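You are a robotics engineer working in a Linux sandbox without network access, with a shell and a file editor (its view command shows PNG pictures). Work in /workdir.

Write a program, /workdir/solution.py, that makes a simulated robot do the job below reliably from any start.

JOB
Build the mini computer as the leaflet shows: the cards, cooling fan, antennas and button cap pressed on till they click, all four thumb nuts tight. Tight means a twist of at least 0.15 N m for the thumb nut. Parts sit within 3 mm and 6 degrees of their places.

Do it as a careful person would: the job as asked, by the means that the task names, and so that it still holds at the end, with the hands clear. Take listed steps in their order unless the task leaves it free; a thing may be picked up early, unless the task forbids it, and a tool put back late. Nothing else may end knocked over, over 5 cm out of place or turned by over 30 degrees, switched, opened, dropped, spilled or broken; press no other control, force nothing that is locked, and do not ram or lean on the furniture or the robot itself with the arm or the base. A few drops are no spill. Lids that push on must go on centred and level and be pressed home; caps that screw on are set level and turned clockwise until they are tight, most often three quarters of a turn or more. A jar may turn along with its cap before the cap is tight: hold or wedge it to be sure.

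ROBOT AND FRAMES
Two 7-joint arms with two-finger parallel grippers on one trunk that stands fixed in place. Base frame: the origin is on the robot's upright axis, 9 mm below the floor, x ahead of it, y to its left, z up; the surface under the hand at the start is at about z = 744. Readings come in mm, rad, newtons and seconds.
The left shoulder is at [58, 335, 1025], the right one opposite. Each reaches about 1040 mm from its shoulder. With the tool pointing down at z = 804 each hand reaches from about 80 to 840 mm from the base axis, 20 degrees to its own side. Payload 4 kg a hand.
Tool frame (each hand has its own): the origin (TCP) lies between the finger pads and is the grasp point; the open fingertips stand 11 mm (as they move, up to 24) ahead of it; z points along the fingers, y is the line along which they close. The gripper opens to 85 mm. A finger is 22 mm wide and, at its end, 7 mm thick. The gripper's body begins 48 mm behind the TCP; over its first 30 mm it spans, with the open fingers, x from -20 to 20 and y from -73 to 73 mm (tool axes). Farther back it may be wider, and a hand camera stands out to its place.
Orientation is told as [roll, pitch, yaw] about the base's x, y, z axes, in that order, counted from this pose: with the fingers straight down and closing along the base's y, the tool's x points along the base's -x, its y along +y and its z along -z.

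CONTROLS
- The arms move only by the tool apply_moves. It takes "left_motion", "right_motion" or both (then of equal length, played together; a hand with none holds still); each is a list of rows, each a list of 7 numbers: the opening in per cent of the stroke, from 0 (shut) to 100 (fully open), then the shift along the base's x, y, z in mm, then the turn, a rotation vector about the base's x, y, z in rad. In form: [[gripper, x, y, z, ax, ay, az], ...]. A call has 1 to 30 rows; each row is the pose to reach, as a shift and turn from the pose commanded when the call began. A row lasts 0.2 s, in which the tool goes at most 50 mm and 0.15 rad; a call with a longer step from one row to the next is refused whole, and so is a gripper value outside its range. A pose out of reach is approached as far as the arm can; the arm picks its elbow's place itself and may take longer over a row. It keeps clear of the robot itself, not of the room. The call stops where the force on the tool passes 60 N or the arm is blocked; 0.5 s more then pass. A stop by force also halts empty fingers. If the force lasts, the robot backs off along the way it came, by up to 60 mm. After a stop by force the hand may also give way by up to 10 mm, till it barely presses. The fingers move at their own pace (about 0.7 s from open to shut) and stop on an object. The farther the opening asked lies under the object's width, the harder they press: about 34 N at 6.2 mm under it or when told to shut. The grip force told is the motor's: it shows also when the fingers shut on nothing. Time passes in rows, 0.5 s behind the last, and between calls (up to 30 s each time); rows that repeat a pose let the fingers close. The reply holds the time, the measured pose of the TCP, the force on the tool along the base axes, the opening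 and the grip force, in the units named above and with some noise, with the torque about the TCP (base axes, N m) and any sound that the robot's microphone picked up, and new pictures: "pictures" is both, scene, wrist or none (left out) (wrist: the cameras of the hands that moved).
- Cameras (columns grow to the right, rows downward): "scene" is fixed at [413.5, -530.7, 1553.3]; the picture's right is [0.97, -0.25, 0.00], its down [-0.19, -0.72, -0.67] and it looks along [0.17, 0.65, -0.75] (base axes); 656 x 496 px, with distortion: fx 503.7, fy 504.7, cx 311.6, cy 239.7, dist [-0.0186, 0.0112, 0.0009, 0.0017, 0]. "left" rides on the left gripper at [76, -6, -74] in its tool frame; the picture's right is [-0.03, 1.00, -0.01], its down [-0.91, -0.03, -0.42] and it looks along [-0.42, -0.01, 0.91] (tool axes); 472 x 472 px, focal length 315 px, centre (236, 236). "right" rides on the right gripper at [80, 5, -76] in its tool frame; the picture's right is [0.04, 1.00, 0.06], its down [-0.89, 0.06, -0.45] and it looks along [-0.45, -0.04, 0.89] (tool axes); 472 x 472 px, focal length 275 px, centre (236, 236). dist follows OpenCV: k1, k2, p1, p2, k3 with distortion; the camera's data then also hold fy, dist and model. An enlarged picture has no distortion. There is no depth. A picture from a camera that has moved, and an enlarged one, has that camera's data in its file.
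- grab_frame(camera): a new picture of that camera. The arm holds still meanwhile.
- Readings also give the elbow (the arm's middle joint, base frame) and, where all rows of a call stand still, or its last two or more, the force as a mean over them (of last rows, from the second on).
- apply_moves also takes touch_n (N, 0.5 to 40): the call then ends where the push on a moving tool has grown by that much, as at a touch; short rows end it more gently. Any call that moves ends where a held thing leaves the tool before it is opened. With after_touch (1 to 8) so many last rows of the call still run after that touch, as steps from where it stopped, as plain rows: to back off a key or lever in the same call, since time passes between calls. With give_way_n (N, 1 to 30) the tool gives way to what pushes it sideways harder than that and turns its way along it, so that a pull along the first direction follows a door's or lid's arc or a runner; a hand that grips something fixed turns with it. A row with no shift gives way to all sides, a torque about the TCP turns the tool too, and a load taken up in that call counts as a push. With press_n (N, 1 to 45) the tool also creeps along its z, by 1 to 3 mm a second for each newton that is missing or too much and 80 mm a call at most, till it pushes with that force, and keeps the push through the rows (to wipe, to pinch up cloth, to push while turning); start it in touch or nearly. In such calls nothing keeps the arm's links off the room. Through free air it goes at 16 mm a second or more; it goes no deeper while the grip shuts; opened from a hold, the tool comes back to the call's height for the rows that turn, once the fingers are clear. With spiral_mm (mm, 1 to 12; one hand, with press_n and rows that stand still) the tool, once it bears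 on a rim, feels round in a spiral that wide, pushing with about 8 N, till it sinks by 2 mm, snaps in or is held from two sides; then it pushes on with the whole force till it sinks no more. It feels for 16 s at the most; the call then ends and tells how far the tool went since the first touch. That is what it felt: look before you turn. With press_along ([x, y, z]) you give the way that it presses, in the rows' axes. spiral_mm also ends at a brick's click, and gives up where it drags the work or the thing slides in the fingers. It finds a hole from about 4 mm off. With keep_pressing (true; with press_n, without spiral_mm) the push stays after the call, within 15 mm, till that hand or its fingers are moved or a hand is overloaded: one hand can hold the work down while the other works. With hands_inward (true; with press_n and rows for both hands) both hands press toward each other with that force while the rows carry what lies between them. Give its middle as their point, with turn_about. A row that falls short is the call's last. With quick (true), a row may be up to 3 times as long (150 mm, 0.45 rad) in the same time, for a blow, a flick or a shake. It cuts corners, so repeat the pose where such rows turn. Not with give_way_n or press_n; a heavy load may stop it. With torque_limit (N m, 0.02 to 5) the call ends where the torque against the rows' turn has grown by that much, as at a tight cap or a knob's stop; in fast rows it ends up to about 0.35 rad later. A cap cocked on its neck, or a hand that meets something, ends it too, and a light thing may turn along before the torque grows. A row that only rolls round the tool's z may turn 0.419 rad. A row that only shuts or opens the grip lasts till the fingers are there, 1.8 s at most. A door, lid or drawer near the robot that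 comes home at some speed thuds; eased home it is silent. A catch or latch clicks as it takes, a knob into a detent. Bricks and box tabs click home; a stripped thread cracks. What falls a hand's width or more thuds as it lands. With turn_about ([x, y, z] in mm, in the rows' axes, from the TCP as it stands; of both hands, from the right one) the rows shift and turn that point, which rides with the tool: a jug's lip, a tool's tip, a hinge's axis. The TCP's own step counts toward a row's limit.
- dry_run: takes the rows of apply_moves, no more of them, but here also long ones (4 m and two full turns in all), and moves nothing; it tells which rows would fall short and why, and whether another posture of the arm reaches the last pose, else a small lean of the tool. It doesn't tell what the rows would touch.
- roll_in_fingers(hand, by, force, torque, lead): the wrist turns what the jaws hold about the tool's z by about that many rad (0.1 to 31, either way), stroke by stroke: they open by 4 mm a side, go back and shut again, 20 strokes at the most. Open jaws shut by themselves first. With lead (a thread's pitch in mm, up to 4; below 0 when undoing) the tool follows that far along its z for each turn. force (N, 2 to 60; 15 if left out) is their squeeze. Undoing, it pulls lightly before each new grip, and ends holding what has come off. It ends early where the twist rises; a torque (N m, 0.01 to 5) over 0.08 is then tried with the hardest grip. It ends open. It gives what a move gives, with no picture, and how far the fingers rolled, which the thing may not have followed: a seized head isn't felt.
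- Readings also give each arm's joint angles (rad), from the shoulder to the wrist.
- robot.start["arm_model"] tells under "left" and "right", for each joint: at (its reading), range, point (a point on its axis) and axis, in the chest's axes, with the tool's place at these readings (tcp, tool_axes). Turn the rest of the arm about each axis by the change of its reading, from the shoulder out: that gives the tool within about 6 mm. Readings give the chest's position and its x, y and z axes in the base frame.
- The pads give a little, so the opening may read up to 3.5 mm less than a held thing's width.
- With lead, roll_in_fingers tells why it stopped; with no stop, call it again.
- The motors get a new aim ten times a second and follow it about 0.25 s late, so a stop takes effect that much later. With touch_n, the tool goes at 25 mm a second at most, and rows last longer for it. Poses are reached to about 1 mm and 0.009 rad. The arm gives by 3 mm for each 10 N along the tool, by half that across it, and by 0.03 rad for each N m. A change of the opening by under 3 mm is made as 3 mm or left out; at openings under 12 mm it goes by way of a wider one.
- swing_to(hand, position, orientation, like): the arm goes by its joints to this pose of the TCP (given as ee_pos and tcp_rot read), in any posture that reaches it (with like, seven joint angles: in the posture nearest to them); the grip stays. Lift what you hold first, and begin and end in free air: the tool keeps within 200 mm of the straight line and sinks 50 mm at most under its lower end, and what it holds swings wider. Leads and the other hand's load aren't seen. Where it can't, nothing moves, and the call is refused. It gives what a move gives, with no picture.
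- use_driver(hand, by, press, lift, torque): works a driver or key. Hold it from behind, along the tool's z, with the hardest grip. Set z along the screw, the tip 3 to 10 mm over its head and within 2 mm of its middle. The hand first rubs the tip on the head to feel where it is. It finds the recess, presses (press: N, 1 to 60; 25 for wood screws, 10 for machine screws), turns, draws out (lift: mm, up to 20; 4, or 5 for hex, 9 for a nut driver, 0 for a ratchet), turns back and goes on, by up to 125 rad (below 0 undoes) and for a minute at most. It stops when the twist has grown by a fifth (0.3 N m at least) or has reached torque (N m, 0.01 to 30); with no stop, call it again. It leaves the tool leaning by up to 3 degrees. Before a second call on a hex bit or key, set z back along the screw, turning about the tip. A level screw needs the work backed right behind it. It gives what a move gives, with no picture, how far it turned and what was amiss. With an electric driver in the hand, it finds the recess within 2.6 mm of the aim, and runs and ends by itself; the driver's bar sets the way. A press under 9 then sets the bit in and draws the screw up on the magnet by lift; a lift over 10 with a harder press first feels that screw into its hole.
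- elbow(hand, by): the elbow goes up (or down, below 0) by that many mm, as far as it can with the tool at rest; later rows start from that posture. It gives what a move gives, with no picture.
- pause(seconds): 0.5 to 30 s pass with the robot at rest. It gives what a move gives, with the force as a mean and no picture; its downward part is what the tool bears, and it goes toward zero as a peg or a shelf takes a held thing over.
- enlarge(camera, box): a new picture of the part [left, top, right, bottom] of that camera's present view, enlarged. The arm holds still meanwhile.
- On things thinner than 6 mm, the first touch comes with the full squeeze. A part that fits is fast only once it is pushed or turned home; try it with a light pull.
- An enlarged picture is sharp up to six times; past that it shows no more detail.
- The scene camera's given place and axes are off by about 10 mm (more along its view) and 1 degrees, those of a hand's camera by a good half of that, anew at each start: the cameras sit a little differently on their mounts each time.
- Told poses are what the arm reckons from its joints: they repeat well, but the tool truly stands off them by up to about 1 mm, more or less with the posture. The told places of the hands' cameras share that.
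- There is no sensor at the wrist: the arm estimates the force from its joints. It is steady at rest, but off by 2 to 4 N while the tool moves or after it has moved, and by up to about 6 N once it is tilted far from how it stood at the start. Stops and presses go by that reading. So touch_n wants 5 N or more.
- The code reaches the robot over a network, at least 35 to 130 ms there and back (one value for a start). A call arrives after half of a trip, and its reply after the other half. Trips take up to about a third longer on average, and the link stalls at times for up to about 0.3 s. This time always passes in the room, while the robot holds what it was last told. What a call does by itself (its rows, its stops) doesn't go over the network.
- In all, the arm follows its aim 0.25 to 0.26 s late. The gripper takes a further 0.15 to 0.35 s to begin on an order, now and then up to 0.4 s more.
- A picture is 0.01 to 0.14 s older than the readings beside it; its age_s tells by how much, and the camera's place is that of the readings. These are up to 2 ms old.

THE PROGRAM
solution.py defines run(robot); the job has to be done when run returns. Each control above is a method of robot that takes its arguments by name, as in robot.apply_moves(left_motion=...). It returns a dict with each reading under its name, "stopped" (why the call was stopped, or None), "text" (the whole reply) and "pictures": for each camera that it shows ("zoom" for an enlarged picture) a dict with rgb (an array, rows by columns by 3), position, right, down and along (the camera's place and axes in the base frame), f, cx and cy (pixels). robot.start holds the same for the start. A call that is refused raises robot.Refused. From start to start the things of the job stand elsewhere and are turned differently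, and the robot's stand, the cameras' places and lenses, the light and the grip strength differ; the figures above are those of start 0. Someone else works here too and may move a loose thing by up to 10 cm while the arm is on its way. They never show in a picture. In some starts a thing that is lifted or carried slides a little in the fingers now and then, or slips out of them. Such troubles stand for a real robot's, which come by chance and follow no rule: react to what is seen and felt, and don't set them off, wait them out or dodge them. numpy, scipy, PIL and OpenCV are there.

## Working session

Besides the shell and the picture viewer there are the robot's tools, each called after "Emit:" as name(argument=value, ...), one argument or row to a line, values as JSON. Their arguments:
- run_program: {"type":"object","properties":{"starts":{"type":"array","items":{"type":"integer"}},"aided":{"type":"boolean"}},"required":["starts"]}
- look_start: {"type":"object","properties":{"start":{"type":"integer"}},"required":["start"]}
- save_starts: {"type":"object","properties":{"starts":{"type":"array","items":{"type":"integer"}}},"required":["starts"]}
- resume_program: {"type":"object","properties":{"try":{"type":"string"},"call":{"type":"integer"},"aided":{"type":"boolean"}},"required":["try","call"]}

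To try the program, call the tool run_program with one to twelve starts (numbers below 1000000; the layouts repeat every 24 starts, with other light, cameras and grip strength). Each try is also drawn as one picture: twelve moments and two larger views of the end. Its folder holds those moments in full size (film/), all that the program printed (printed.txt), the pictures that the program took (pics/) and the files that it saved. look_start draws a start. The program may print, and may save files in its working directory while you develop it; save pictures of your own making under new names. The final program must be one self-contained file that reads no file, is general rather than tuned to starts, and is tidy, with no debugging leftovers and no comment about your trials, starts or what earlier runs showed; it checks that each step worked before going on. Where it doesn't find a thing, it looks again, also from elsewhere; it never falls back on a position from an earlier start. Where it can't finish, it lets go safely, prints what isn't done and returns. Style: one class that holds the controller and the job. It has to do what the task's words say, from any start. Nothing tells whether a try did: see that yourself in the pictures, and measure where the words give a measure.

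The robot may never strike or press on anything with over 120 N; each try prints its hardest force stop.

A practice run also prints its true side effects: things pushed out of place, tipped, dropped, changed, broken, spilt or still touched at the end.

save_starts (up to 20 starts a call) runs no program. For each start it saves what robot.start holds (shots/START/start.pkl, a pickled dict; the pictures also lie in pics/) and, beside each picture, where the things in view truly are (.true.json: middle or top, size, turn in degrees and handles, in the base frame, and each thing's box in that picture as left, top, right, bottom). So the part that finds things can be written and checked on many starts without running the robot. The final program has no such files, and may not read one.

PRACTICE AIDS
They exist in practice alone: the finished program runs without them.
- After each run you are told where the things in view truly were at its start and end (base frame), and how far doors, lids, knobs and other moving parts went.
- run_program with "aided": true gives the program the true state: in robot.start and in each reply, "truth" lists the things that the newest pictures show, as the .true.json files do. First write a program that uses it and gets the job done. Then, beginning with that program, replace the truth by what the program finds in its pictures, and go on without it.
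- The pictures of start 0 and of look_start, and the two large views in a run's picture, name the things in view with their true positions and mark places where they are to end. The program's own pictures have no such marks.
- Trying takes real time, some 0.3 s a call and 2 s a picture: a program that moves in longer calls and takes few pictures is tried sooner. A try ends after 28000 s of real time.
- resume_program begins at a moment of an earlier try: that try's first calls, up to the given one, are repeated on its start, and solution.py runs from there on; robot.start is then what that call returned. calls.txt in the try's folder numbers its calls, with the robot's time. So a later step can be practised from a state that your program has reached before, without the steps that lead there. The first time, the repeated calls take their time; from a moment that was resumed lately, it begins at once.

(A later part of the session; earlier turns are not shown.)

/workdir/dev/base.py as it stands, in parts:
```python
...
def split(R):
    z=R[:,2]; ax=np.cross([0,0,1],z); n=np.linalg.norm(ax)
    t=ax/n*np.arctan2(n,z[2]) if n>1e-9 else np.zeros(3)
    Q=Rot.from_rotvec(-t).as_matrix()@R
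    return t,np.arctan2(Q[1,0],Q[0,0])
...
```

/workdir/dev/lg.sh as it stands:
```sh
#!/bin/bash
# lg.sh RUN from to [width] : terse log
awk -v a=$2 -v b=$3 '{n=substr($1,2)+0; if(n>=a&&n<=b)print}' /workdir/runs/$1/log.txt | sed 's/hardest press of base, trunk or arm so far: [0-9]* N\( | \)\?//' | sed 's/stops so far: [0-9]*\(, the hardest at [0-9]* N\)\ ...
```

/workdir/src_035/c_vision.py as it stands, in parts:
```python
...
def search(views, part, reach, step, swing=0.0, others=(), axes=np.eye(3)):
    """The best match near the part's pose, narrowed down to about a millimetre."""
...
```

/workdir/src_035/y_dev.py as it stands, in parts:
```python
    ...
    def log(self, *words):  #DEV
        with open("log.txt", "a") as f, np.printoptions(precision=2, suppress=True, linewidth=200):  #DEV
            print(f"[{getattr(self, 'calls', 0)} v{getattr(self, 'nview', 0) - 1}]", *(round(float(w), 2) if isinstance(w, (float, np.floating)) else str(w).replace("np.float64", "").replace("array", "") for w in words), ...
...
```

Emit:
run_program(
  starts=[494,489,492,483,485,360,362,364,366,368,370,373],
  aided=true,
)

```text
start 494: the program ran to its end; ended at 2148 s after 673 calls; force stops 0; side effects: none; picture: runs/037_start494/film.png
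truly, at the start (base frame, mm): base plate middle [632.0, 125.0, 768.0], turned 32.0 degrees; main board middle [365.0, 200.0, 738.0], turned -177.0 degrees; processor middle [655.0, -289.0, 747.0], turned -115.0 degrees; heat sink middle [567.0, 563.0, 741.0], turned -90.0 degrees; top plate middle [744.0, 332.0, 738.0], turned -76.0 degrees; spacer middle [514.0, -111.0, 751.0], turned -125.0 degrees; spacer middle [661.0, -206.0, 759.0], turned -163.0 degrees; spacer middle [530.0, -166.0, 751.0], turned -7.0 degrees; spacer middle [666.0, -345.0, 759.0], turned -153.0 degrees; memory stick middle [705.0, -116.0, 751.0], turned -81.0 degrees; memory stick middle [711.0, -152.0, 751.0], turned -81.0 degrees; storage card middle [716.0, -187.0, 751.0], turned -81.0 degrees; network card middle [637.0, -163.0, 751.0], turned -81.0 degrees; cooling fan middle [601.0, 315.0, 734.0], turned -136.0 degrees; thumb nut middle [493.0, -163.0, 734.0], turned -19.0 degrees; thumb nut middle [800.0, 51.0, 734.0], turned -131.0 degrees
truly, at the end (base frame, mm): base plate middle [627.0, 133.0, 768.0], turned 60.0 degrees; main board middle [626.0, 133.0, 756.0], turned 60.0 degrees; top plate middle [628.0, 133.0, 802.0], turned 60.0 degrees; spacer middle [613.0, 223.0, 770.0], turned -112.0 degrees; spacer middle [712.0, 167.0, 770.0], turned -129.0 degrees; spacer middle [641.0, 43.0, 770.0], turned -157.0 degrees; thumb nut middle [613.0, 224.0, 801.0], turned 146.0 degrees; thumb nut middle [542.0, 99.0, 801.0], turned -73.0 degrees; thumb nut middle [712.0, 167.0, 801.0], turned -95.0 degrees; thumb nut middle [641.0, 43.0, 801.0], turned -125.0 degrees; antenna middle [597.0, 190.0, 834.0], turned 87.0 degrees; antenna middle [564.0, 131.0, 834.0], turned -137.0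 degrees; button cap middle [672.0, 153.0, 802.0], turned -37.0 degrees; purple patch lead middle [491.0, -622.0, 732.0]; purple plug middle [558.0, -571.0, 735.0], turned -93.0 degrees; purple plug middle [578.0, -666.0, 735.0], turned -99.0 degrees
The computer is built.

start 489: the program ran to its end; ended at 1971 s after 635 calls; force stops 0; side effects: none; picture: runs/037_start489/film.png
truly, at the start (base frame, mm): base plate middle [605.0, -54.0, 778.0], turned -73.0 degrees; main board middle [369.0, 98.0, 749.0], turned -4.0 degrees; processor middle [688.0, -327.0, 757.0], turned -82.0 degrees; heat sink middle [636.0, 225.0, 751.0], turned 134.0 degrees; top plate middle [865.0, 216.0, 748.0], turned -175.0 degrees; spacer middle [751.0, -78.0, 761.0], turned -27.0 degrees; spacer middle [507.0, -320.0, 761.0], turned 135.0 degrees; spacer middle [829.0, -75.0, 761.0], turned -127.0 degrees; spacer middle [547.0, -304.0, 761.0], turned 116.0 degrees; memory stick middle [727.0, -151.0, 762.0], turned -78.0 degrees; memory stick middle [735.0, -186.0, 762.0], turned -78.0 degrees; storage card middle [742.0, -220.0, 762.0], turned -78.0 degrees; network card middle [663.0, -201.0, 762.0], turned -78.0 degrees; cooling fan middle [452.0, -76.0, 745.0], turned 173.0 degrees; thumb nut middle [481.0, 33.0, 745.0], turned -174.0 degrees; thumb nut middle [544.0, -210.0, 745.0], turned 106.0 degrees
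truly, at the end (base frame, mm): base plate middle [602.0, -60.0, 778.0], turned -78.0 degrees; main board middle [602.0, -61.0, 766.0], turned 102.0 degrees; top plate middle [602.0, -60.0, 811.0], turned 101.0 degrees; spacer middle [533.0, -3.0, 780.0], turned 148.0 degrees; spacer middle [561.0, -141.0, 780.0], turned 127.0 degrees; thumb nut middle [533.0, -3.0, 810.0], turned 158.0 degrees; thumb nut middle [562.0, -141.0, 810.0], turned 74.0 degrees; thumb nut middle [643.0, 20.0, 810.0], turned 53.0 degrees; thumb nut middle [672.0, -118.0, 811.0], turned 6.0 degrees; antenna middle [544.0, -38.0, 843.0], turned -36.0 degrees; antenna middle [557.0, -104.0, 843.0], turned 1.0 degrees; button cap middle [623.0, -17.0, 811.0], turned 45.0 degrees; purple patch lead middle [489.0, -775.0, 742.0]; purple plug middle [555.0, -729.0, 746.0], turned -81.0 degrees; purple plug middle [577.0, -780.0, 746.0], turned -76.0 degrees
Setback: the fingers missed the thumb nut.
Setback: the thumb nut isn't where it was.
The computer is built.

start 492: the program ran to its end; ended at 2340 s after 765 calls; force stops 0; side effects: none; picture: runs/037_start492/film.png
truly, at the start (base frame, mm): base plate middle [644.0, -13.0, 782.0], turned -166.0 degrees; main board middle [462.0, 260.0, 752.0], turned 23.0 degrees; processor middle [626.0, -302.0, 760.0], turned 52.0 degrees; heat sink middle [429.0, 34.0, 755.0], turned -91.0 degrees; top plate middle [745.0, 178.0, 751.0], turned -97.0 degrees; spacer middle [806.0, 58.0, 765.0], turned -114.0 degrees; spacer middle [488.0, -449.0, 765.0], turned -36.0 degrees; spacer middle [710.0, -314.0, 773.0], turned -177.0 degrees; spacer middle [584.0, -170.0, 765.0], turned -169.0 degrees; memory stick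 middle [723.0, -154.0, 765.0], turned -100.0 degrees; memory stick middle [717.0, -190.0, 765.0], turned -100.0 degrees; storage card middle [710.0, -225.0, 765.0], turned -100.0 degrees; network card middle [642.0, -176.0, 765.0], turned -100.0 degrees; cooling fan middle [819.0, 381.0, 748.0], turned 158.0 degrees; thumb nut middle [582.0, 162.0, 748.0], turned 29.0 degrees; thumb nut middle [813.0, -378.0, 748.0], turned -148.0 degrees
truly, at the end (base frame, mm): base plate middle [621.0, -12.0, 782.0], turned -98.0 degrees; main board middle [621.0, -13.0, 770.0], turned 82.0 degrees; top plate middle [622.0, -12.0, 816.0], turned 82.0 degrees; spacer middle [554.0, -76.0, 784.0], turned -177.0 degrees; thumb nut middle [554.0, -76.0, 815.0], turned -25.0 degrees; thumb nut middle [689.0, 51.0, 815.0], turned -154.0 degrees; thumb nut middle [668.0, -92.0, 815.0], turned -116.0 degrees; thumb nut middle [575.0, 67.0, 815.0], turned -154.0 degrees; antenna middle [573.0, 29.0, 849.0], turned -74.0 degrees; antenna middle [563.0, -38.0, 849.0], turned -124.0 degrees; button cap middle [657.0, 22.0, 816.0], turned -123.0 degrees; purple plug middle [396.0, -720.0, 749.0], turned -106.0 degrees; purple patch lead middle [333.0, -743.0, 746.0]; purple plug middle [423.0, -758.0, 749.0], turned -89.0 degrees; yellow patch lead middle [568.0, -683.0, 746.0]; yellow plug middle [665.0, -658.0, 749.0], turned -99.0 degrees
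Setback: the fingers missed the cooling fan.
Setback: the cooling fan isn't where it was.
Setback: stopped in row 7 (left hand): the held thing left the tool; the commanded pose is now the measured one.
Setback: the thumb nut doesn't get tight.
Setback: stopped in row 6 (right hand): the held thing left the tool; the commanded pose is now the measured one.
The computer is built.

start 483: the program ran to its end; ended at 1969 s after 690 calls; force stops 0; side effects: none; picture: runs/037_start483/film.png
truly, at the start (base frame, mm): base plate middle [686.0, 83.0, 766.0], turned 86.0 degrees; main board middle [483.0, 261.0, 738.0], turned -149.0 degrees; processor middle [680.0, -303.0, 746.0], turned 108.0 degrees; heat sink middle [780.0, 484.0, 741.0], turned 53.0 degrees; top plate middle [850.0, 297.0, 737.0], turned 2.0 degrees; spacer middle [676.0, -207.0, 757.0], turned -66.0 degrees; spacer middle [872.0, -258.0, 750.0], turned 121.0 degrees; spacer middle [546.0, -65.0, 750.0], turned -107.0 degrees; spacer middle [410.0, -138.0, 750.0], turned 100.0 degrees; memory stick middle [709.0, -129.0, 750.0], turned -76.0 degrees; memory stick middle [717.0, -163.0, 750.0], turned -76.0 degrees; storage card middle [725.0, -196.0, 750.0], turned -76.0 degrees; network card middle [647.0, -180.0, 750.0], turned -76.0 degrees; cooling fan middle [558.0, -383.0, 734.0], turned 156.0 degrees; thumb nut middle [436.0, -207.0, 734.0], turned 52.0 degrees; thumb nut middle [670.0, 322.0, 734.0], turned -127.0 degrees
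truly, at the end (base frame, mm): base plate middle [617.0, 68.0, 766.0], turned 71.0 degrees; main board middle [617.0, 68.0, 755.0], turned 71.0 degrees; top plate middle [618.0, 68.0, 799.0], turned 71.0 degrees; spacer middle [647.0, -16.0, 769.0], turned -54.0 degrees; spacer middle [692.0, 116.0, 769.0], turned 18.0 degrees; thumb nut middle [542.0, 20.0, 798.0], turned -32.0 degrees; thumb nut middle [587.0, 151.0, 799.0], turned 62.0 degrees; thumb nut middle [692.0, 115.0, 798.0], turned 83.0 degrees; antenna middle [579.0, 116.0, 830.0], turned -119.0 degrees; antenna middle [558.0, 54.0, 830.0], turned 45.0 degrees; button cap middle [657.0, 94.0, 799.0], turned -24.0 degrees; purple patch lead middle [443.0, -653.0, 732.0]; purple plug middle [536.0, -653.0, 735.0], turned -104.0 degrees; purple plug middle [486.0, -730.0, 735.0], turned -126.0 degrees
Setback: stopped in row 10 (right hand): the held thing left the tool; the commanded pose is now the measured one.
The computer is built.

start 485: the program ran to its end; ended at 2052 s after 609 calls; force stops 0; side effects: none; picture: runs/037_start485/film.png
truly, at the start (base frame, mm): base plate middle [634.0, -45.0, 769.0], turned -85.0 degrees; main board middle [809.0, 206.0, 740.0], turned -1.0 degrees; processor middle [660.0, -405.0, 748.0], turned 82.0 degrees; heat sink middle [714.0, 394.0, 743.0], turned 143.0 degrees; top plate middle [609.0, 158.0, 739.0], turned 43.0 degrees; spacer middle [329.0, -270.0, 752.0], turned -65.0 degrees; spacer middle [480.0, -365.0, 752.0], turned -131.0 degrees; spacer middle [762.0, -143.0, 752.0], turned -95.0 degrees; spacer middle [365.0, -379.0, 752.0], turned -100.0 degrees; memory stick middle [754.0, -254.0, 753.0], turned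 -99.0 degrees; memory stick middle [748.0, -288.0, 753.0], turned -99.0 degrees; storage card middle [742.0, -323.0, 753.0], turned -99.0 degrees; network card middle [675.0, -276.0, 753.0], turned -99.0 degrees; cooling fan middle [655.0, 303.0, 736.0], turned 27.0 degrees; thumb nut middle [526.0, -145.0, 736.0], turned -129.0 degrees; thumb nut middle [605.0, -381.0, 736.0], turned -106.0 degrees
truly, at the end (base frame, mm): base plate middle [632.0, -41.0, 769.0], turned -90.0 degrees; main board middle [632.0, -40.0, 757.0], turned -90.0 degrees; top plate middle [633.0, -42.0, 802.0], turned -90.0 degrees; spacer middle [689.0, -111.0, 771.0], turned -128.0 degrees; thumb nut middle [576.0, 29.0, 802.0], turned 158.0 degrees; thumb nut middle [688.0, 29.0, 802.0], turned 32.0 degrees; thumb nut middle [576.0, -112.0, 802.0], turned 117.0 degrees; thumb nut middle [689.0, -112.0, 802.0], turned 127.0 degrees; antenna middle [686.0, -75.0, 834.0], turned 80.0 degrees; antenna middle [686.0, -8.0, 834.0], turned -31.0 degrees; button cap middle [604.0, -80.0, 802.0], turned -26.0 degrees; purple plug middle [404.0, -680.0, 737.0], turned -106.0 degrees; purple patch lead middle [333.0, -725.0, 734.0]; purple plug middle [412.0, -786.0, 737.0], turned -108.0 degrees; yellow patch lead middle [519.0, -730.0, 733.0]
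The computer is built.

start 360: the program ran to its end; ended at 2158 s after 652 calls; force stops 0; side effects: none; picture: runs/037_start360/film.png
truly, at the start (base frame, mm): base plate middle [429.0, 185.0, 784.0], turned -151.0 degrees; main board middle [664.0, 364.0, 754.0], turned -76.0 degrees; processor middle [683.0, -127.0, 762.0], turned 105.0 degrees; heat sink middle [591.0, 548.0, 757.0], turned -105.0 degrees; top plate middle [440.0, 385.0, 753.0], turned 13.0 degrees; spacer middle [668.0, -169.0, 775.0], turned -129.0 degrees; spacer middle [535.0, 23.0, 767.0], turned 59.0 degrees; spacer middle [643.0, 151.0, 767.0], turned 85.0 degrees; spacer middle [438.0, 33.0, 767.0], turned -153.0 degrees; memory stick middle [735.0, 52.0, 767.0], turned -82.0 degrees; memory stick middle [740.0, 16.0, 767.0], turned -82.0 degrees; storage card middle [745.0, -21.0, 767.0], turned -82.0 degrees; network card middle [665.0, 6.0, 767.0], turned 98.0 degrees; cooling fan middle [567.0, 640.0, 750.0], turned -114.0 degrees; thumb nut middle [547.0, -122.0, 750.0], turned 27.0 degrees; thumb nut middle [462.0, -3.0, 750.0], turned 106.0 degrees
truly, at the end (base frame, mm): base plate middle [425.0, 182.0, 784.0], turned -159.0 degrees; main board middle [425.0, 182.0, 772.0], turned 21.0 degrees; top plate middle [425.0, 182.0, 819.0], turned 20.0 degrees; spacer middle [514.0, 153.0, 786.0], turned -154.0 degrees; spacer middle [336.0, 212.0, 786.0], turned 41.0 degrees; spacer middle [377.0, 102.0, 786.0], turned 78.0 degrees; spacer middle [473.0, 263.0, 786.0], turned -168.0 degrees; network card middle [432.0, 131.0, 779.0], turned -159.0 degrees; thumb nut middle [377.0, 102.0, 818.0], turned 25.0 degrees; thumb nut middle [473.0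, 263.0, 818.0], turned 20.0 degrees; thumb nut middle [515.0, 153.0, 818.0], turned 37.0 degrees; thumb nut middle [336.0, 211.0, 818.0], turned 89.0 degrees; antenna middle [439.0, 247.0, 852.0], turned -101.0 degrees; antenna middle [373.0, 223.0, 852.0], turned 131.0 degrees; button cap middle [473.0, 168.0, 819.0], turned 78.0 degrees; purple plug middle [512.0, -486.0, 750.0], turned 3.0 degrees
The computer is built.

start 362: the program ran to its end; ended at 1998 s after 703 calls; force stops 1, the hardest at 62 N; side effects: none; picture: runs/037_start362/film.png
truly, at the start (base frame, mm): base plate middle [543.0, -14.0, 773.0], turned 90.0 degrees; main board middle [720.0, 214.0, 744.0], turned -95.0 degrees; processor middle [640.0, -353.0, 752.0], turned -115.0 degrees; heat sink middle [686.0, 354.0, 747.0], turned -44.0 degrees; top plate middle [432.0, 225.0, 744.0], turned 90.0 degrees; spacer middle [734.0, -493.0, 757.0], turned 166.0 degrees; spacer middle [840.0, -384.0, 757.0], turned -69.0 degrees; spacer middle [672.0, -1.0, 757.0], turned -115.0 degrees; spacer middle [503.0, -145.0, 757.0], turned -2.0 degrees; memory stick middle [757.0, -227.0, 757.0], turned -109.0 degrees; memory stick middle [746.0, -259.0, 757.0], turned 71.0 degrees; storage card middle [734.0, -294.0, 757.0], turned -109.0 degrees; network card middle [676.0, -236.0, 757.0], turned -109.0 degrees; cooling fan middle [735.0, -38.0, 741.0], turned 133.0 degrees; thumb nut middle [901.0, 265.0, 741.0], turned 83.0 degrees; thumb nut middle [690.0, -72.0, 741.0], turned 66.0 degrees
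truly, at the end (base frame, mm): base plate middle [536.0, -21.0, 773.0], turned 85.0 degrees; main board middle [535.0, -21.0, 761.0], turned -95.0 degrees; top plate middle [536.0, -21.0, 807.0], turned -96.0 degrees; spacer middle [599.0, 44.0, 776.0], turned -168.0 degrees; spacer middle [473.0, -86.0, 776.0], turned -44.0 degrees; spacer middle [487.0, 55.0, 776.0], turned -121.0 degrees; spacer middle [586.0, -96.0, 776.0], turned -7.0 degrees; memory stick middle [530.0, -78.0, 769.0], turned -95.0 degrees; thumb nut middle [473.0, -86.0, 806.0], turned -168.0 degrees; thumb nut middle [598.0, 44.0, 806.0], turned 116.0 degrees; thumb nut middle [486.0, 54.0, 806.0], turned -153.0 degrees; thumb nut middle [585.0, -96.0, 806.0], turned -6.0 degrees; antenna middle [586.0, -60.0, 839.0], turned 78.0 degrees; antenna middle [593.0, 7.0, 839.0], turned -110.0 degrees; button cap middle [504.0, -57.0, 807.0], turned -153.0 degrees; purple patch lead middle [443.0, -667.0, 738.0]
Setback: the antenna doesn't click.
The computer is built.

start 364: the program ran to its end; ended at 2116 s after 643 calls; force stops 0; side effects: none; picture: runs/037_start364/film.png
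truly, at the start (base frame, mm): base plate middle [573.0, 159.0, 770.0], turned 178.0 degrees; main board middle [815.0, 324.0, 739.0], turned 86.0 degrees; processor middle [631.0, -238.0, 748.0], turned 129.0 degrees; heat sink middle [581.0, 353.0, 742.0], turned 80.0 degrees; top plate middle [370.0, 260.0, 739.0], turned -78.0 degrees; spacer middle [491.0, -24.0, 753.0], turned -148.0 degrees; spacer middle [669.0, -387.0, 753.0], turned -37.0 degrees; spacer middle [456.0, -162.0, 753.0], turned -143.0 degrees; spacer middle [899.0, -259.0, 753.0], turned 15.0 degrees; memory stick middle [656.0, -49.0, 753.0], turned -74.0 degrees; memory stick middle [666.0, -85.0, 753.0], turned -74.0 degrees; storage card middle [677.0, -121.0, 753.0], turned -74.0 degrees; network card middle [591.0, -106.0, 753.0], turned -74.0 degrees; cooling fan middle [735.0, 525.0, 735.0], turned 22.0 degrees; thumb nut middle [503.0, 12.0, 735.0], turned -3.0 degrees; thumb nut middle [732.0, 35.0, 735.0], turned 90.0 degrees
truly, at the end (base frame, mm): base plate middle [574.0, 161.0, 770.0], turned 177.0 degrees; main board middle [574.0, 161.0, 758.0], turned -3.0 degrees; top plate middle [575.0, 161.0, 805.0], turned -3.0 degrees; spacer middle [652.0, 217.0, 773.0], turned -152.0 degrees; spacer middle [498.0, 105.0, 773.0], turned -39.0 degrees; spacer middle [503.0, 224.0, 773.0], turned -146.0 degrees; spacer middle [647.0, 98.0, 773.0], turned -17.0 degrees; network card middle [560.0, 111.0, 765.0], turned 177.0 degrees; thumb nut middle [652.0, 217.0, 805.0], turned -71.0 degrees; thumb nut middle [646.0, 98.0, 805.0], turned 75.0 degrees; thumb nut middle [497.0, 105.0, 805.0], turned -98.0 degrees; thumb nut middle [503.0, 224.0, 805.0], turned 73.0 degrees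; antenna middle [613.0, 216.0, 839.0], turned -32.0 degrees; antenna middle [543.0, 219.0, 839.0], turned -145.0 degrees; button cap middle [614.0, 129.0, 805.0], turned -100.0 degrees; purple patch lead middle [403.0, -591.0, 733.0]
The computer is built.

start 366: the program ran to its end; ended at 1167 s after 525 calls; force stops 0; side effects: none; picture: runs/037_start366/film.png
truly, at the start (base frame, mm): base plate middle [649.0, 13.0, 768.0], turned -83.0 degrees; main board middle [639.0, 404.0, 738.0], turned 86.0 degrees; processor middle [707.0, -329.0, 746.0], turned 94.0 degrees; heat sink middle [947.0, 349.0, 741.0], turned -70.0 degrees; top plate middle [482.0, 177.0, 737.0], turned -174.0 degrees; spacer middle [864.0, 78.0, 751.0], turned 122.0 degrees; spacer middle [550.0, -203.0, 751.0], turned -84.0 degrees; spacer middle [554.0, -320.0, 751.0], turned 133.0 degrees; spacer middle [691.0, -246.0, 758.0], turned 54.0 degrees; memory stick middle [727.0, -155.0, 751.0], turned -73.0 degrees; memory stick middle [738.0, -190.0, 751.0], turned -73.0 degrees; storage card middle [748.0, -224.0, 751.0], turned -73.0 degrees; network card middle [666.0, -212.0, 751.0], turned -73.0 degrees; cooling fan middle [506.0, 13.0, 734.0], turned -99.0 degrees; thumb nut middle [589.0, -244.0, 734.0], turned 117.0 degrees; thumb nut middle [442.0, -186.0, 734.0], turned -57.0 degrees
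truly, at the end (base frame, mm): base plate middle [630.0, -26.0, 768.0], turned -82.0 degrees; main board middle [296.0, -114.0, 738.0], turned 32.0 degrees; processor middle [285.0, -120.0, 733.0], turned 32.0 degrees; heat sink middle [947.0, 349.0, 741.0], turned -70.0 degrees; top plate middle [482.0, 177.0, 737.0], turned -174.0 degrees; spacer middle [864.0, 78.0, 751.0], turned 122.0 degrees; spacer middle [550.0, -203.0, 751.0], turned -84.0 degrees; spacer middle [554.0, -320.0, 751.0], turned 133.0 degrees; spacer middle [691.0, -246.0, 758.0], turned 54.0 degrees; memory stick middle [326.0, -95.0, 745.0], turned -148.0 degrees; memory stick middle [390.0, -69.0, 732.0], turned -148.0 degrees; storage card middle [748.0, -225.0, 751.0], turned -73.0 degrees; network card middle [666.0, -212.0, 751.0], turned -73.0 degrees; cooling fan middle [506.0, 13.0, 734.0], turned -99.0 degrees; thumb nut middle [589.0, -244.0, 734.0], turned 117.0 degrees; thumb nut middle [442.0, -186.0, 734.0], turned -57.0 degrees
Setback: the memory stick doesn't click.
Setback: the computer can't be made out.
Setback: the computer can't be made out.
Setback: the computer can't be made out.
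Setback: the computer can't be made out.
Setback: the computer can't be made out.
Setback: the computer can't be made out.
Setback: the computer can't be made out.
Setback: the computer can't be made out.
Setback: the computer can't be made out.
Setback: the computer can't be made out.
Setback: the computer can't be made out.
GIVE UP memory stick
Setback: the memory stick isn't where it was.
Setback: the computer can't be made out.
Setback: the computer can't be made out.
Setback: the computer can't be made out.
Setback: the computer can't be made out.
Setback: the computer can't be made out.
Setback: the computer can't be made out.
Setback: the computer can't be made out.
Setback: the computer can't be made out.
Setback: the computer can't be made out.
Setback: the computer can't be made out.
Setback: the computer can't be made out.
GIVE UP memory stick
Stopped: the arm falls short.
Not done: network card, storage card, heat sink, cooling fan, spacer, spacer, spacer, spacer, top plate, thumb nut, thumb nut, thumb nut, thumb nut, button cap, antenna, antenna.

start 368: the program ran to its end; ended at 2143 s after 733 calls; force stops 0; side effects: none; picture: runs/037_start368/film.png
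truly, at the start (base frame, mm): base plate middle [694.0, 4.0, 769.0], turned 163.0 degrees; main board middle [896.0, 322.0, 741.0], turned 97.0 degrees; processor middle [689.0, -296.0, 749.0], turned -91.0 degrees; heat sink middle [715.0, 413.0, 744.0], turned -125.0 degrees; top plate middle [701.0, 239.0, 741.0], turned 73.0 degrees; spacer middle [886.0, -288.0, 753.0], turned 13.0 degrees; spacer middle [705.0, -234.0, 761.0], turned 115.0 degrees; spacer middle [463.0, -279.0, 753.0], turned 174.0 degrees; spacer middle [630.0, -297.0, 753.0], turned -29.0 degrees; memory stick middle [752.0, -139.0, 754.0], turned -90.0 degrees; memory stick middle [752.0, -173.0, 754.0], turned 90.0 degrees; storage card middle [753.0, -208.0, 754.0], turned -90.0 degrees; network card middle [681.0, -173.0, 754.0], turned -90.0 degrees; cooling fan middle [910.0, -355.0, 737.0], turned -67.0 degrees; thumb nut middle [577.0, -155.0, 737.0], turned 159.0 degrees; thumb nut middle [544.0, 275.0, 737.0], turned -8.0 degrees
truly, at the end (base frame, mm): base plate middle [631.0, 4.0, 769.0], turned 82.0 degrees; main board middle [632.0, 5.0, 758.0], turned 82.0 degrees; top plate middle [632.0, 4.0, 802.0], turned 82.0 degrees; spacer middle [677.0, -70.0, 772.0], turned 114.0 degrees; spacer middle [569.0, -57.0, 772.0], turned -35.0 degrees; storage card middle [624.0, -54.0, 765.0], turned -98.0 degrees; thumb nut middle [676.0, -71.0, 801.0], turned -51.0 degrees; thumb nut middle [586.0, 79.0, 801.0], turned -167.0 degrees; thumb nut middle [568.0, -57.0, 801.0], turned -145.0 degrees; thumb nut middle [694.0, 65.0, 801.0], turned 171.0 degrees; antenna middle [585.0, 43.0, 833.0], turned -12.0 degrees; antenna middle [576.0, -21.0, 833.0], turned -71.0 degrees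; button cap middle [664.0, 37.0, 802.0], turned -69.0 degrees; purple patch lead middle [495.0, -662.0, 735.0]
Setback: stopped in row 4 (left hand): the held thing left the tool; the commanded pose is now the measured one.
Setback: the antenna doesn't click.
Setback: the antenna doesn't click.
The computer is built.

start 370: the program ran to its end; ended at 2063 s after 642 calls; force stops 0; side effects: none; picture: runs/037_start370/film.png
truly, at the start (base frame, mm): base plate middle [613.0, -71.0, 777.0], turned 18.0 degrees; main board middle [401.0, 46.0, 748.0], turned -42.0 degrees; processor middle [598.0, -358.0, 756.0], turned -112.0 degrees; heat sink middle [719.0, 273.0, 751.0], turned 150.0 degrees; top plate middle [860.0, 208.0, 747.0], turned -82.0 degrees; spacer middle [779.0, -429.0, 760.0], turned 155.0 degrees; spacer middle [591.0, -296.0, 768.0], turned -93.0 degrees; spacer middle [772.0, -132.0, 760.0], turned -29.0 degrees; spacer middle [531.0, -405.0, 760.0], turned -26.0 degrees; memory stick middle [698.0, -215.0, 761.0], turned -102.0 degrees; memory stick middle [691.0, -250.0, 761.0], turned -102.0 degrees; storage card middle [684.0, -285.0, 761.0], turned -102.0 degrees; network card middle [618.0, -235.0, 761.0], turned -102.0 degrees; cooling fan middle [674.0, 171.0, 744.0], turned -95.0 degrees; thumb nut middle [475.0, 341.0, 744.0], turned -153.0 degrees; thumb nut middle [805.0, -164.0, 744.0], turned -168.0 degrees
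truly, at the end (base frame, mm): base plate middle [616.0, -67.0, 777.0], turned 16.0 degrees; main board middle [616.0, -66.0, 765.0], turned 16.0 degrees; top plate middle [616.0, -67.0, 811.0], turned 16.0 degrees; spacer middle [532.0, -32.0, 779.0], turned -108.0 degrees; spacer middle [668.0, 7.0, 779.0], turned -10.0 degrees; thumb nut middle [669.0, 7.0, 810.0], turned 25.0 degrees; thumb nut middle [532.0, -32.0, 810.0], turned -148.0 degrees; thumb nut middle [563.0, -141.0, 810.0], turned -74.0 degrees; thumb nut middle [700.0, -102.0, 810.0], turned -37.0 degrees; antenna middle [634.0, -6.0, 843.0], turned -49.0 degrees; antenna middle [569.0, -25.0, 843.0], turned -80.0 degrees; button cap middle [661.0, -84.0, 811.0], turned 51.0 degrees; purple patch lead middle [368.0, -709.0, 741.0]; purple plug middle [451.0, -707.0, 744.0], turned -104.0 degrees; purple plug middle [440.0, -750.0, 744.0], turned -101.0 degrees; yellow patch lead middle [553.0, -746.0, 741.0]
Setback: the cooling fan doesn't go into its seat.
The computer is built.

start 373: the program ran to its end; ended at 2880 s after 1301 calls; force stops 0; side effects: none; picture: runs/037_start373/film.png
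truly, at the start (base frame, mm): base plate middle [581.0, -137.0, 766.0], turned 153.0 degrees; main board middle [875.0, 35.0, 738.0], turned -81.0 degrees; processor middle [652.0, -498.0, 746.0], turned 54.0 degrees; heat sink middle [673.0, 274.0, 741.0], turned -76.0 degrees; top plate middle [611.0, 73.0, 738.0], turned 167.0 degrees; spacer middle [599.0, -333.0, 750.0], turned -174.0 degrees; spacer middle [680.0, -411.0, 758.0], turned -80.0 degrees; spacer middle [779.0, -272.0, 750.0], turned -140.0 degrees; spacer middle [777.0, -171.0, 750.0], turned -99.0 degrees; memory stick middle [738.0, -350.0, 751.0], turned -98.0 degrees; memory stick middle [734.0, -383.0, 751.0], turned 82.0 degrees; storage card middle [729.0, -418.0, 751.0], turned -98.0 degrees; network card middle [663.0, -374.0, 751.0], turned -98.0 degrees; cooling fan middle [483.0, -526.0, 734.0], turned -14.0 degrees; thumb nut middle [519.0, 278.0, 734.0], turned -134.0 degrees; thumb nut middle [648.0, -600.0, 734.0], turned -126.0 degrees
truly, at the end (base frame, mm): base plate middle [583.0, -138.0, 766.0], turned 153.0 degrees; main board middle [306.0, -46.0, 738.0], turned -45.0 degrees; processor middle [299.0, -38.0, 734.0], turned 45.0 degrees; heat sink middle [381.0, -242.0, 741.0], turned -150.0 degrees; top plate middle [611.0, 73.0, 738.0], turned 167.0 degrees; spacer middle [599.0, -333.0, 750.0], turned -174.0 degrees; spacer middle [680.0, -411.0, 758.0], turned -80.0 degrees; spacer middle [779.0, -272.0, 750.0], turned -140.0 degrees; spacer middle [777.0, -171.0, 750.0], turned -99.0 degrees; memory stick middle [601.0, -204.0, 742.0], turned -73.0 degrees; memory stick middle [330.0, -71.0, 745.0], turned 135.0 degrees; storage card middle [331.0, 150.0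, 743.0], turned 30.0 degrees; network card middle [446.0, 48.0, 731.0], turned -151.0 degrees; cooling fan middle [483.0, -526.0, 734.0], turned -14.0 degrees; thumb nut middle [519.0, 278.0, 734.0], turned -134.0 degrees; thumb nut middle [648.0, -600.0, 734.0], turned -126.0 degrees
n't be made out.
Setback: stopped in row 4 (right hand): the held thing left the tool; the commanded pose is now the measured one.
Setback: the computer can't be made out.
Setback: the computer can't be made out.
Setback: the computer can't be made out.
Setback: the computer can't be made out.
Setback: the computer can't be made out.
GIVE UP memory stick
Setback: stopped in row 15 (right hand): the held thing left the tool; the commanded pose is now the measured one.
Setback: the computer can't be made out.
Setback: the computer can't be made out.
Setback: stopped in row 11 (left hand): the held thing left the tool; the commanded pose is now the measured one.
Setback: the computer can't be made out.
Setback: stopped in row 13 (left hand): the held thing left the tool; the commanded pose is now the measured one.
Setback: the computer can't be made out.
Setback: the computer can't be made out.
Setback: the computer can't be made out.
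Setback: the computer can't be made out.
Setback: stopped in row 6 (right hand): the held thing left the tool; the commanded pose is now the measured one.
Setback: stopped in row 6 (right hand): the held thing left the tool; the commanded pose is now the measured one.
GIVE UP network card
Setback: the computer can't be made out.
Setback: the computer can't be made out.
Setback: the computer can't be made out.
Setback: the computer can't be made out.
Setback: the computer can't be made out.
Setback: the computer can't be made out.
Setback: the computer can't be made out.
Setback: the computer can't be made out.
Setback: the computer can't be made out.
Setback: the computer can't be made out.
Setback: stopped in row 22 (right hand): the held thing left the tool; the commanded pose is now the measured one.
Setback: the computer can't be made out.
GIVE UP storage card
Setback: the computer can't be made out.
Setback: the computer can't be made out.
Setback: the computer can't be made out.
Setback: the computer can't be made out.
Setback: the computer can't be made out.
Setback: the computer can't be made out.
Setback: the computer can't be made out.
Setback: the computer can't be made out.
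Setback: the computer can't be made out.
Setback: the computer can't be made out.
Setback: the computer can't be made out.
Setback: the computer can't be made out.
Stopped: 12 attempts have failed.
Not done: heat sink, cooling fan, spacer, spacer, spacer, spacer, top plate, thumb nut, thumb nut, thumb nut, thumb nut, button cap, antenna, antenna.
```

```bash
cd /workdir; for s in 366 373 362 368; do echo == $s; f=runs/037_start$s; n=$(grep "doesn't click" $f/log.txt | head -1 | sed 's/\[\([0-9]*\).*/\1/'); [ -z "$n" ] && n=$(grep "TROUBLE" $f/log.txt | head -1 | sed 's/\[\([0-9]*\).*/\1/'); e=$((n+22)); [ $s = 362 -o $s = 368 ] && e=$((n+3)); dev/lg.sh 037_start$s $((n-15)) $e 170 | head -32; done
```

```text
== 366
[137 v47] hold memory stick [-0.07  0.   -0.17] -0.0 0.76 w 4.8
[138 v48] work main board [0.23 0.  ] 0.01 0.58 0.89 472
[141 v48] touch [0.4  0.34 0.89] [0.3, 0.5, 2.4]
[146 v48] fingertips [ 0.94  0.8  -0.06] [-0.3, -0.3, 1.1]
[147 v48] press 22 [632.7  12.6 802.9] [-1.2, -0.4, 21.3]
[148 v48] press 35 [632.8  12.5 802.2] [-0.2, 0.8, 33.2]
[149 v48] press 41 [632.6  12.5 800.9] [-0.2, 0.3, 41]
[150 v48] press 45 [633.6  12.5 800.8] [0.1, 0.4, 44.4]
[151 v48] apply_moves heard: snap
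[152 v48] TROUBLE the memory stick doesn't click
[153 v48] ===== again
[153 v48] plan left 2 0.19 [625.04   8.85 748.18] -3.01 [0. 0. 0.] 4.68
[158 v50] look memory stick [-0.81  1.63 -0.85] 6.88 0.4 0.58 6.88 0.58 0.43
[163 v50] gripped 5.8 4.68 44.0 [ 1.19 -1.11  3.09]
[165 v51] hold memory stick [-0.53  0.   -0.08] 0.0 0.82 w 4.8
[167 v52] hold memory stick [-0.22 -0.    0.01] 0.0 0.82 w 4.8
[168 v53] work main board [-1.16 -0.27] 0.21 0.07 0.11 464
[168 v53] work main board [-13.91  -5.46] 0.13 0.11 0.16 442
== 373
[142 v48] hold memory stick [-0.36  0.   -0.04] 0.0 0.79 w 4.3
[143 v49] work main board [-0.11  0.34] 0.06 0.58 0.9 484
[146 v49] touch [0.29 0.29 1.1 ] [-1.3, -0.5, 3.8]
[151 v49] fingertips [0.41 0.22 0.36] [0.4, -1.4, -0.2]
[152 v49] press 22 [ 617.3 -154.2  800.3] [-2.3, -2, 21.6]
[153 v49] press 35 [ 617.  -154.6  800. ] [-1.9, -1.9, 33.9]
[154 v49] press 41 [ 617.1 -154.6  799.9] [-2.2, -1.1, 40]
[155 v49] press 45 [ 617.1 -154.5  799.8] [-2, -1.6, 44.2]
[156 v49] apply_moves heard: snap
[157 v49] TROUBLE the memory stick doesn't click
[158 v49] ===== again
[158 v49] plan right 2 0.05 [ 612.99 -153.22  748.05] -2.04 [0. 0. 0.] 4.45
[162 v51] look memory stick [-2.62  0.65  0.1 ] 7.08 0.48 0.57 7.08 0.57 0.35
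[167 v51] gripped 5.1 4.45 29.5 [ 1.49 -1.36  2.26]
[169 v52] hold memory stick [-0.82 -0.   -0.03] 0.0 0.82 w 4.3
[171 v53] hold memory stick [-1.31 -0.   -0.01] 0.0 0.89 w 4.3
[172 v54] work main board [ 0.52 -0.83] -0.71 0.05 0.09 476
[172 v54] work main board [-16.38  -4.63] 0.01 0.09 0.17 471
== 362
[610 v166] hold antenna [0.28 0.   0.31] 0.0 1.0 w 8.8
[611 v167] work top plate [0.29 0.01] 0.05 0.66 0.99 323
[614 v167] touch [0.22 0.47 0.59] [-0.7, -0.9, 5.6]
[615 v167] apply_moves heard: snap | 
[619 v167] fingertips [-0.31 -0.14 -0.24] [0.2, -0.8, 3.5]
[620 v167] press 22 [593.5  10.2 900.3] [-2.4, -2.5, 21.3]
[621 v167] press 35 [593.3   9.9 900.2] [-3.1, -1.7, 34.5]
[622 v167] press 41 [593.    9.7 900.2] [-2.3, -0.9, 40.3]
[623 v167] press 45 [592.7   9.7 900.2] [-1.5, 0.2, 44.8]
[625 v167] TROUBLE the antenna doesn't click
[625 v167] ===== again
[625 v167] plan left 2 0.15 [593.71  10.04 800.29] 2.56 [0. 0. 0.] 8.57
== 368
[642 v175] hold antenna [-0.31 -0.    0.06] -0.0 1.0 w 8.8
[643 v176] work top plate [ 0.03 -0.18] 0.16 0.55 0.99 302
[646 v176] touch [-0.06  0.4   0.64] [-1.6, -0.7, 5.2]
[651 v176] fingertips [ 0.26 -0.18  0.71] [-0.5, 1.3, 2]
[652 v176] press 22 [579.9 -19.5 894.1] [1.8, 1, 19.8]
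[653 v176] press 35 [583.  -16.5 893.2] [1.6, 1, 35.7]
[654 v176] press 41 [583.8 -17.3 893.1] [-0.5, -0.9, 41.4]
[655 v176] press 45 [584.  -17.6 893. ] [0.4, -1.2, 44.8]
[657 v176] TROUBLE the antenna doesn't click
[657 v176] ===== again
[657 v176] plan right 2 0.14 [576.14 -21.22 795.69] -2.49 [0. 0. 0.] 8.32
```

```bash
cd /workdir; cat > dev/clk.py <<'E'
import re,sys,glob
for f in sorted(glob.glob('/workdir/runs/%s/log.txt'%sys.argv[1])):
    T={}
    for l in open(f.replace('log.txt','trace.txt')):
        m=re.match(r'(\d+) (\w+) \w+ (\{.*?\}) t [\d.]+ \[([^\]]*)\]',l)
        if m:
            p=re.search(r"'press_n': (\d+)",m[3]);T[int(m[1])]=(list(map(float,m[4].split(','))),p and p[1],'snap' in l,'pop' in l)
    out=[];k=None;ev={}
    for l in open(f):
        m=re.match(r'\[(\d+) v\S+ (.*)',l)
        if not m: continue
        n=int(m[1])
        if m[2].startswith('=====') and 'again' not in l:k=m[2][6:].strip()
        if k in ('memory stick','network card','storage card','cooling fan','antenna','button cap') and m[2].startswith(('touch','fingertips')):
            h=float(re.findall(r'-?[\d.]+(?:e[-+]?\d+)?',m[2].split(']')[0])[2]);s='%s %s%.1f'%(k[:3],m[2][0],h) if m[2][0]=='t' else '>f%.1f'%h;j=n+1
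            if T[n][2]: s+='!'
            while j in T and T[j][1]:
                if T[j][1]!='3' or T[j][2]: s+=' %s:%.1f%s'%(T[j][1],T[j][0][2]-T[n][0][2],'!'*T[j][2])
                j+=1
            if j in T and T[j][2]: s+=' late!'
            out.append(s)
    print(f.split('/')[-2][-3:],' | '.join(out[:18]).replace('| >','>'))
E
python3 dev/clk.py '037_*' | cut -c1-620; awk '$1>=149 && $1<=152' runs/037_start366/trace.txt | cut -c1-220;  awk '$1>=154 && $1<=157' runs/037_start373/trace.txt | cut -c1-220
```

```text
360 mem t0.8 >f0.2 22:-1.7! | mem t-0.1 >f0.4 22:-1.8! | net t1.2 >f0.5 22:-0.7 35:-1.6! | sto t0.2 >f0.9 22:-1.8! | coo t1.2 >f0.8 22:-0.5 35:-1.8! | but t0.9 >f2.4 22:-1.8! | ant t1.1 >f1.4 22:-1.5! | ant t0.4 >f1.3 22:-1.4!
362 mem t1.1 >f0.3 22:-1.4! | mem t3.4 10:-2.4 >f0.5 22:-1.3! | net t1.2 >f0.4 22:-0.5 35:-1.4! | sto t1.1 >f0.5 22:-1.1! | coo t1.5 >f1.2 22:-0.5 35:-2.0! | but t0.5 >f1.4! | ant t0.6 late! >f-0.2 22:-0.4 35:-0.5 41:-0.5 45:-0.5 | ant t7.0 10:-7.8! >f0.7 22:-0.4 35:-0.5 41:-0.9 45:-0.9 >f0.4 22:-0.4 35:-0.5 41:-0.4 45:-0.4 | ant t0.8
364 mem t-0.1 >f1.0 22:-1.3! | mem t-0.4 >f-0.0! | net t0.5 >f0.3 22:-0.4 35:-1.4! | sto t-0.8 >f-0.8! | coo t0.2 >f1.4 22:-1.4! | but t0.7 >f1.9 22:-0.7 35:-1.9! | ant t5.6 10:-7.3 >f1.2 22:-1.6! | ant t5.7 10:-7.6!
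366 mem t0.9 >f-0.1 22:-1.0 35:-1.7 41:-3.0 45:-3.1 3:-2.3!
368 mem t-0.2 >f0.3 22:-1.7! | mem t0.2 >f0.5 22:-1.7! | net t0.3 >f0.4 22:-0.4 35:-1.8! | sto t0.2 >f-0.8! | coo t0.1 >f1.3 22:-1.9! | but t1.7 >f1.6 22:-0.7 35:-2.1! | ant t0.6 >f0.7 22:-0.7 35:-1.6 41:-1.7 45:-1.8 | ant t7.2 10:-6.0 22:-6.3 35:-7.5! | ant t1.0 >f0.9 22:-1.1 35:-1.9 41:-1.9 45:-2.1 | ant t0.9 22:-0.1 35:-1.4!
370 mem t1.4! | mem t7.1 10:-4.0! | net t1.6 >f0.3 22:-0.5 35:-1.6! | sto t3.2 10:-1.1! | coo t7.7 10:-0.7 | coo t1.2 22:-0.4 35:-1.9! | but t1.0! | ant t-3.1 >f0.6 22:-0.6 35:-1.7! | ant t7.5 10:-6.4 >f0.6 22:-1.5!
373 mem t1.1 >f0.4 22:-1.2 35:-1.5 41:-1.6 45:-1.7 3:-1.2!
483 mem t0.9 22:-1.3! | mem t4.0 10:-2.6 22:-3.8! | net t-0.1 22:-0.3 35:-1.5! | sto t2.2 22:-3.4! | coo t1.7 22:-0.3 35:-1.3! | but t0.9 22:-0.2 35:-1.4! | ant t1.6 22:-0.2 35:-1.3! | ant t1.8 22:-0.2 35:-0.4 41:-1.2!
485 mem t0.1 22:-1.0! | mem t-0.9! | net t0.3! | sto t-1.4! | coo t-0.2 22:-0.2 35:-1.4! | but t0.4 22:-0.1 35:-1.2! | ant t-1.2! | ant t0.4 22:-0.4 35:-1.0!
489 mem t0.2 22:-0.3 35:-1.3! | mem t3.2 10:-2.3 22:-2.5 35:-3.6! | net t1.4 22:0.0 35:-1.1! | sto t5.6 10:-5.6! | coo t0.8 22:-0.3 35:-0.6 41:-2.1! | but t1.4 22:-1.3! | ant t-0.8! | ant t-0.4!
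492 mem t0.4 22:-0.3 35:-1.4! | mem t1.0 22:-0.2 35:-1.0! | net t1.1 22:-0.1 35:-1.4! | sto t0.5 22:-1.0! | coo t0.8 22:-1.3! | but t1.9 22:-0.4 35:-1.1! | ant t-1.2! | ant t-0.0!
494 mem t-0.8 22:-1.5! | mem t0.9 22:-0.3 35:-1.3! | net t4.0 10:-4.0! | sto t0.6 22:-0.2 35:-1.5! | coo t-0.2 22:-1.4! | but t1.4 22:-0.4 35:-4.4 41:-4.2 >f1.5 22:-0.6 35:-1.8! | ant t1.8 22:-1.7! | ant t2.1 22:-1.4!
149 apply_moves right {'right_motion': 7, 'press_n': 41, 'press_along': [0, 0, -1], 'give_way_n': 2} t 320.0 [632.6, 12.5, 800.9] [-0.014, 0.093, -3.006] F [-0.2, 0.3, 41.0] T [-0.29, 0.54, -0.12] w 0.0 37.1 q [0.703, 1.
150 apply_moves right {'right_motion': 7, 'press_n': 45, 'press_along': [0, 0, -1], 'give_way_n': 2} t 322.0 [633.6, 12.5, 800.8] [-0.019, 0.056, -3.007] F [0.1, 0.4, 44.4] T [-0.25, 0.48, 0.0] w 0.0 36.8 q [0.681, 1.054
151 apply_moves right {'right_motion': 7, 'press_n': 3, 'press_along': [0, 0, -1], 'give_way_n': 1.5} t 324.1 [630.8, 8.5, 801.6] [-0.005, 0.021, -3.017] F [2.3, 0.6, 3.7] T [-0.08, 0.02, -0.11] w 0.0 37.0 q [0.674, 1.07
152 apply_moves right {'right_motion': 7} t 326.1 [631.9, 11.5, 867.9] [-0.025, 0.047, -3.009] F [-0.4, 1.0, -0.1] T [-0.16, 0.07, -0.1] w 0.0 37.9 q [0.67, 0.981, 0.367, 0.887, -0.325, 1.267, -0.244] [338.1, -117.1, 125
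154 apply_moves right {'right_motion': 7, 'press_n': 41, 'press_along': [0, 0, -1], 'give_way_n': 2} t 317.7 [617.1, -154.6, 799.9] [0.016, -0.002, -2.034] F [-2.2, -1.1, 40.0] T [0.03, 0.03, 0.17] w 0.0 25.8 q [0.234, 0
155 apply_moves right {'right_motion': 7, 'press_n': 45, 'press_along': [0, 0, -1], 'give_way_n': 2} t 319.7 [617.1, -154.5, 799.8] [0.014, -0.004, -2.034] F [-2.0, -1.6, 44.2] T [0.1, 0.01, 0.19] w 0.0 25.5 q [0.234, 0.
156 apply_moves right {'right_motion': 7, 'press_n': 3, 'press_along': [0, 0, -1], 'give_way_n': 1.5} t 321.6 [613.6, -154.5, 800.3] [-0.011, -0.004, -2.035] F [1.5, 1.1, 2.7] T [0.21, -0.09, 0.08] w 0.0 26.0 q [0.223, 0
157 apply_moves right {'right_motion': 7} t 323.6 [613.9, -155.7, 866.0] [0.007, -0.006, -2.035] F [0.7, -1.1, -1.6] T [0.17, 0.02, 0.1] w 0.0 25.5 q [0.227, 0.805, -0.159, 1.244, 0.138, 1.101, 0.707] [356.0, -267.1, 131
```

```bash
cd /workdir; grep "base move" runs/037_*/log.txt | cut -c1-150; f=runs/037_start492; n=$(grep "doesn't get tight" $f/log.txt | head -1 | sed 's/\[\([0-9]*\).*/\1/'); dev/lg.sh 037_start492 $((n-24)) $((n+22)) 260; grep -h "] roll_in_fingers" runs/037*/log.txt | sed 's/^\[[^]]*\] roll_in_fingers//; s/hardest press of base, trunk or arm so far: [0-9]* N\( | \)\?//; s/stops so far: [0-9]*\(, the hardest at [0-9]* N\)\?\( | \)\?//' | grep -o "stopped.*" | sort | uniq -c | sort -rn | cut -c1-250 | head; grep -m1 "stops so far: 1" runs/037_start362/trace.txt | cut -c1-200
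```

```text
runs/037_start366/log.txt:[52 v22] base move [-20. -40.   0.] [-0. -0.  0.] right 0.08
runs/037_start368/log.txt:[52 v22] base move [-60.   0.   0.] [ 0.    0.   -1.31] right 0.23
runs/037_start483/log.txt:[49 v21] base move [-60.   0.   0.] [ 0.   -0.   -0.26] left 0.06
runs/037_start492/log.txt:[52 v22] base move [-20.   0.   0.] [-0.   -0.    1.31] right 0.18
runs/037_start494/log.txt:[52 v21] base move [0. 0. 0.] [ 0.   -0.    0.52] left 0.05
[548 v163] touch [ 0.16  0.04 -0.31] [0.6, 0.8, 3.6]
[550 v163] ===== tighten
[550 v163] brace right 37.54 [656.19  55.13 809.46] ((-2.780721075939757), ([-0.56, -0.26,  0.  ]))
[553 v163] fingertips [ 0.53  0.27 -1.32] [0.2, 2.7, 0.4]
[559 v163] roll_in_fingers fingers rolled: 15.882 | strokes: 6
[559 v163] rolled [ 1.73 -0.2   0.56] [-1.9, 3.1, 13.3]
[560 v163] roll_in_fingers fingers rolled: 12.566 | strokes: 5
[560 v163] rolled [1.38 0.36 1.76] [-1.3, 3, 13.2]
[561 v163] roll_in_fingers fingers rolled: 12.566 | strokes: 5
[561 v163] rolled [1.7  0.1  1.16] [-1.1, 3.2, 14.1]
[562 v163] roll_in_fingers fingers rolled: 3.142 | strokes: 2 | stopped: the grip shut on nothing
[562 v163] rolled [4.25 1.16 5.16] [-0.7, 3, 14]
[571 v166] work top plate [ 1.94 -0.52] -0.52 0.28 1.0 243
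[571 v166] seated thumb nut [ 0.07 -0.08 -0.26] 0.0 0.67 0.99 1.25 0.99 0.99
[571 v166] TROUBLE the thumb nut doesn't get tight
[572 v166] ===== again
[572 v166] ===== tighten
[572 v166] brace right 36.4 [631.57  57.67 809.46] (1.2896240529610545, ([-0.77,  0.22,  0.  ]))
[576 v166] fingertips [-0.24  0.77  0.43] [-2.2, 2.5, 1.7]
[582 v166] roll_in_fingers fingers rolled: 0.646 | strokes: 2 | stopped: the twist at the wrist rose to the torque asked for
[582 v166] rolled [-2.02  0.55  0.01] [-2.9, 3, 13.7]
[591 v169] work top plate [-0.37 -0.71] -2.12 0.4 0.99 190
[591 v169] seated thumb nut [ 0.33  0.13 -0.1 ] 0.0 0.67 0.98 1.17 0.99 0.98
[591 v169] ===== thumb nut
[591 v169] plan right 2 0.59 [ 813.12 -379.21  741.95] -2.36 [ 0.21 -0.21  0.  ] 21.62
     38 stopped: the twist at the wrist rose to the torque asked for
      2 stopped: it turns too hard, or the strokes slip, at about 0.27 N m
      1 stopped: the grip shut on nothing
221 apply_moves right {'right_motion': 7, 'press_n': 22, 'press_along': [0, 0, -1], 'give_way_n': 2} t 452.7 [541.1, 46.8, 807.6] [-0.008, 0.005, -3.124] F [-0.4, 2.4, 4.5] T [-0.33, -0.08, 0.04] w 0.
```

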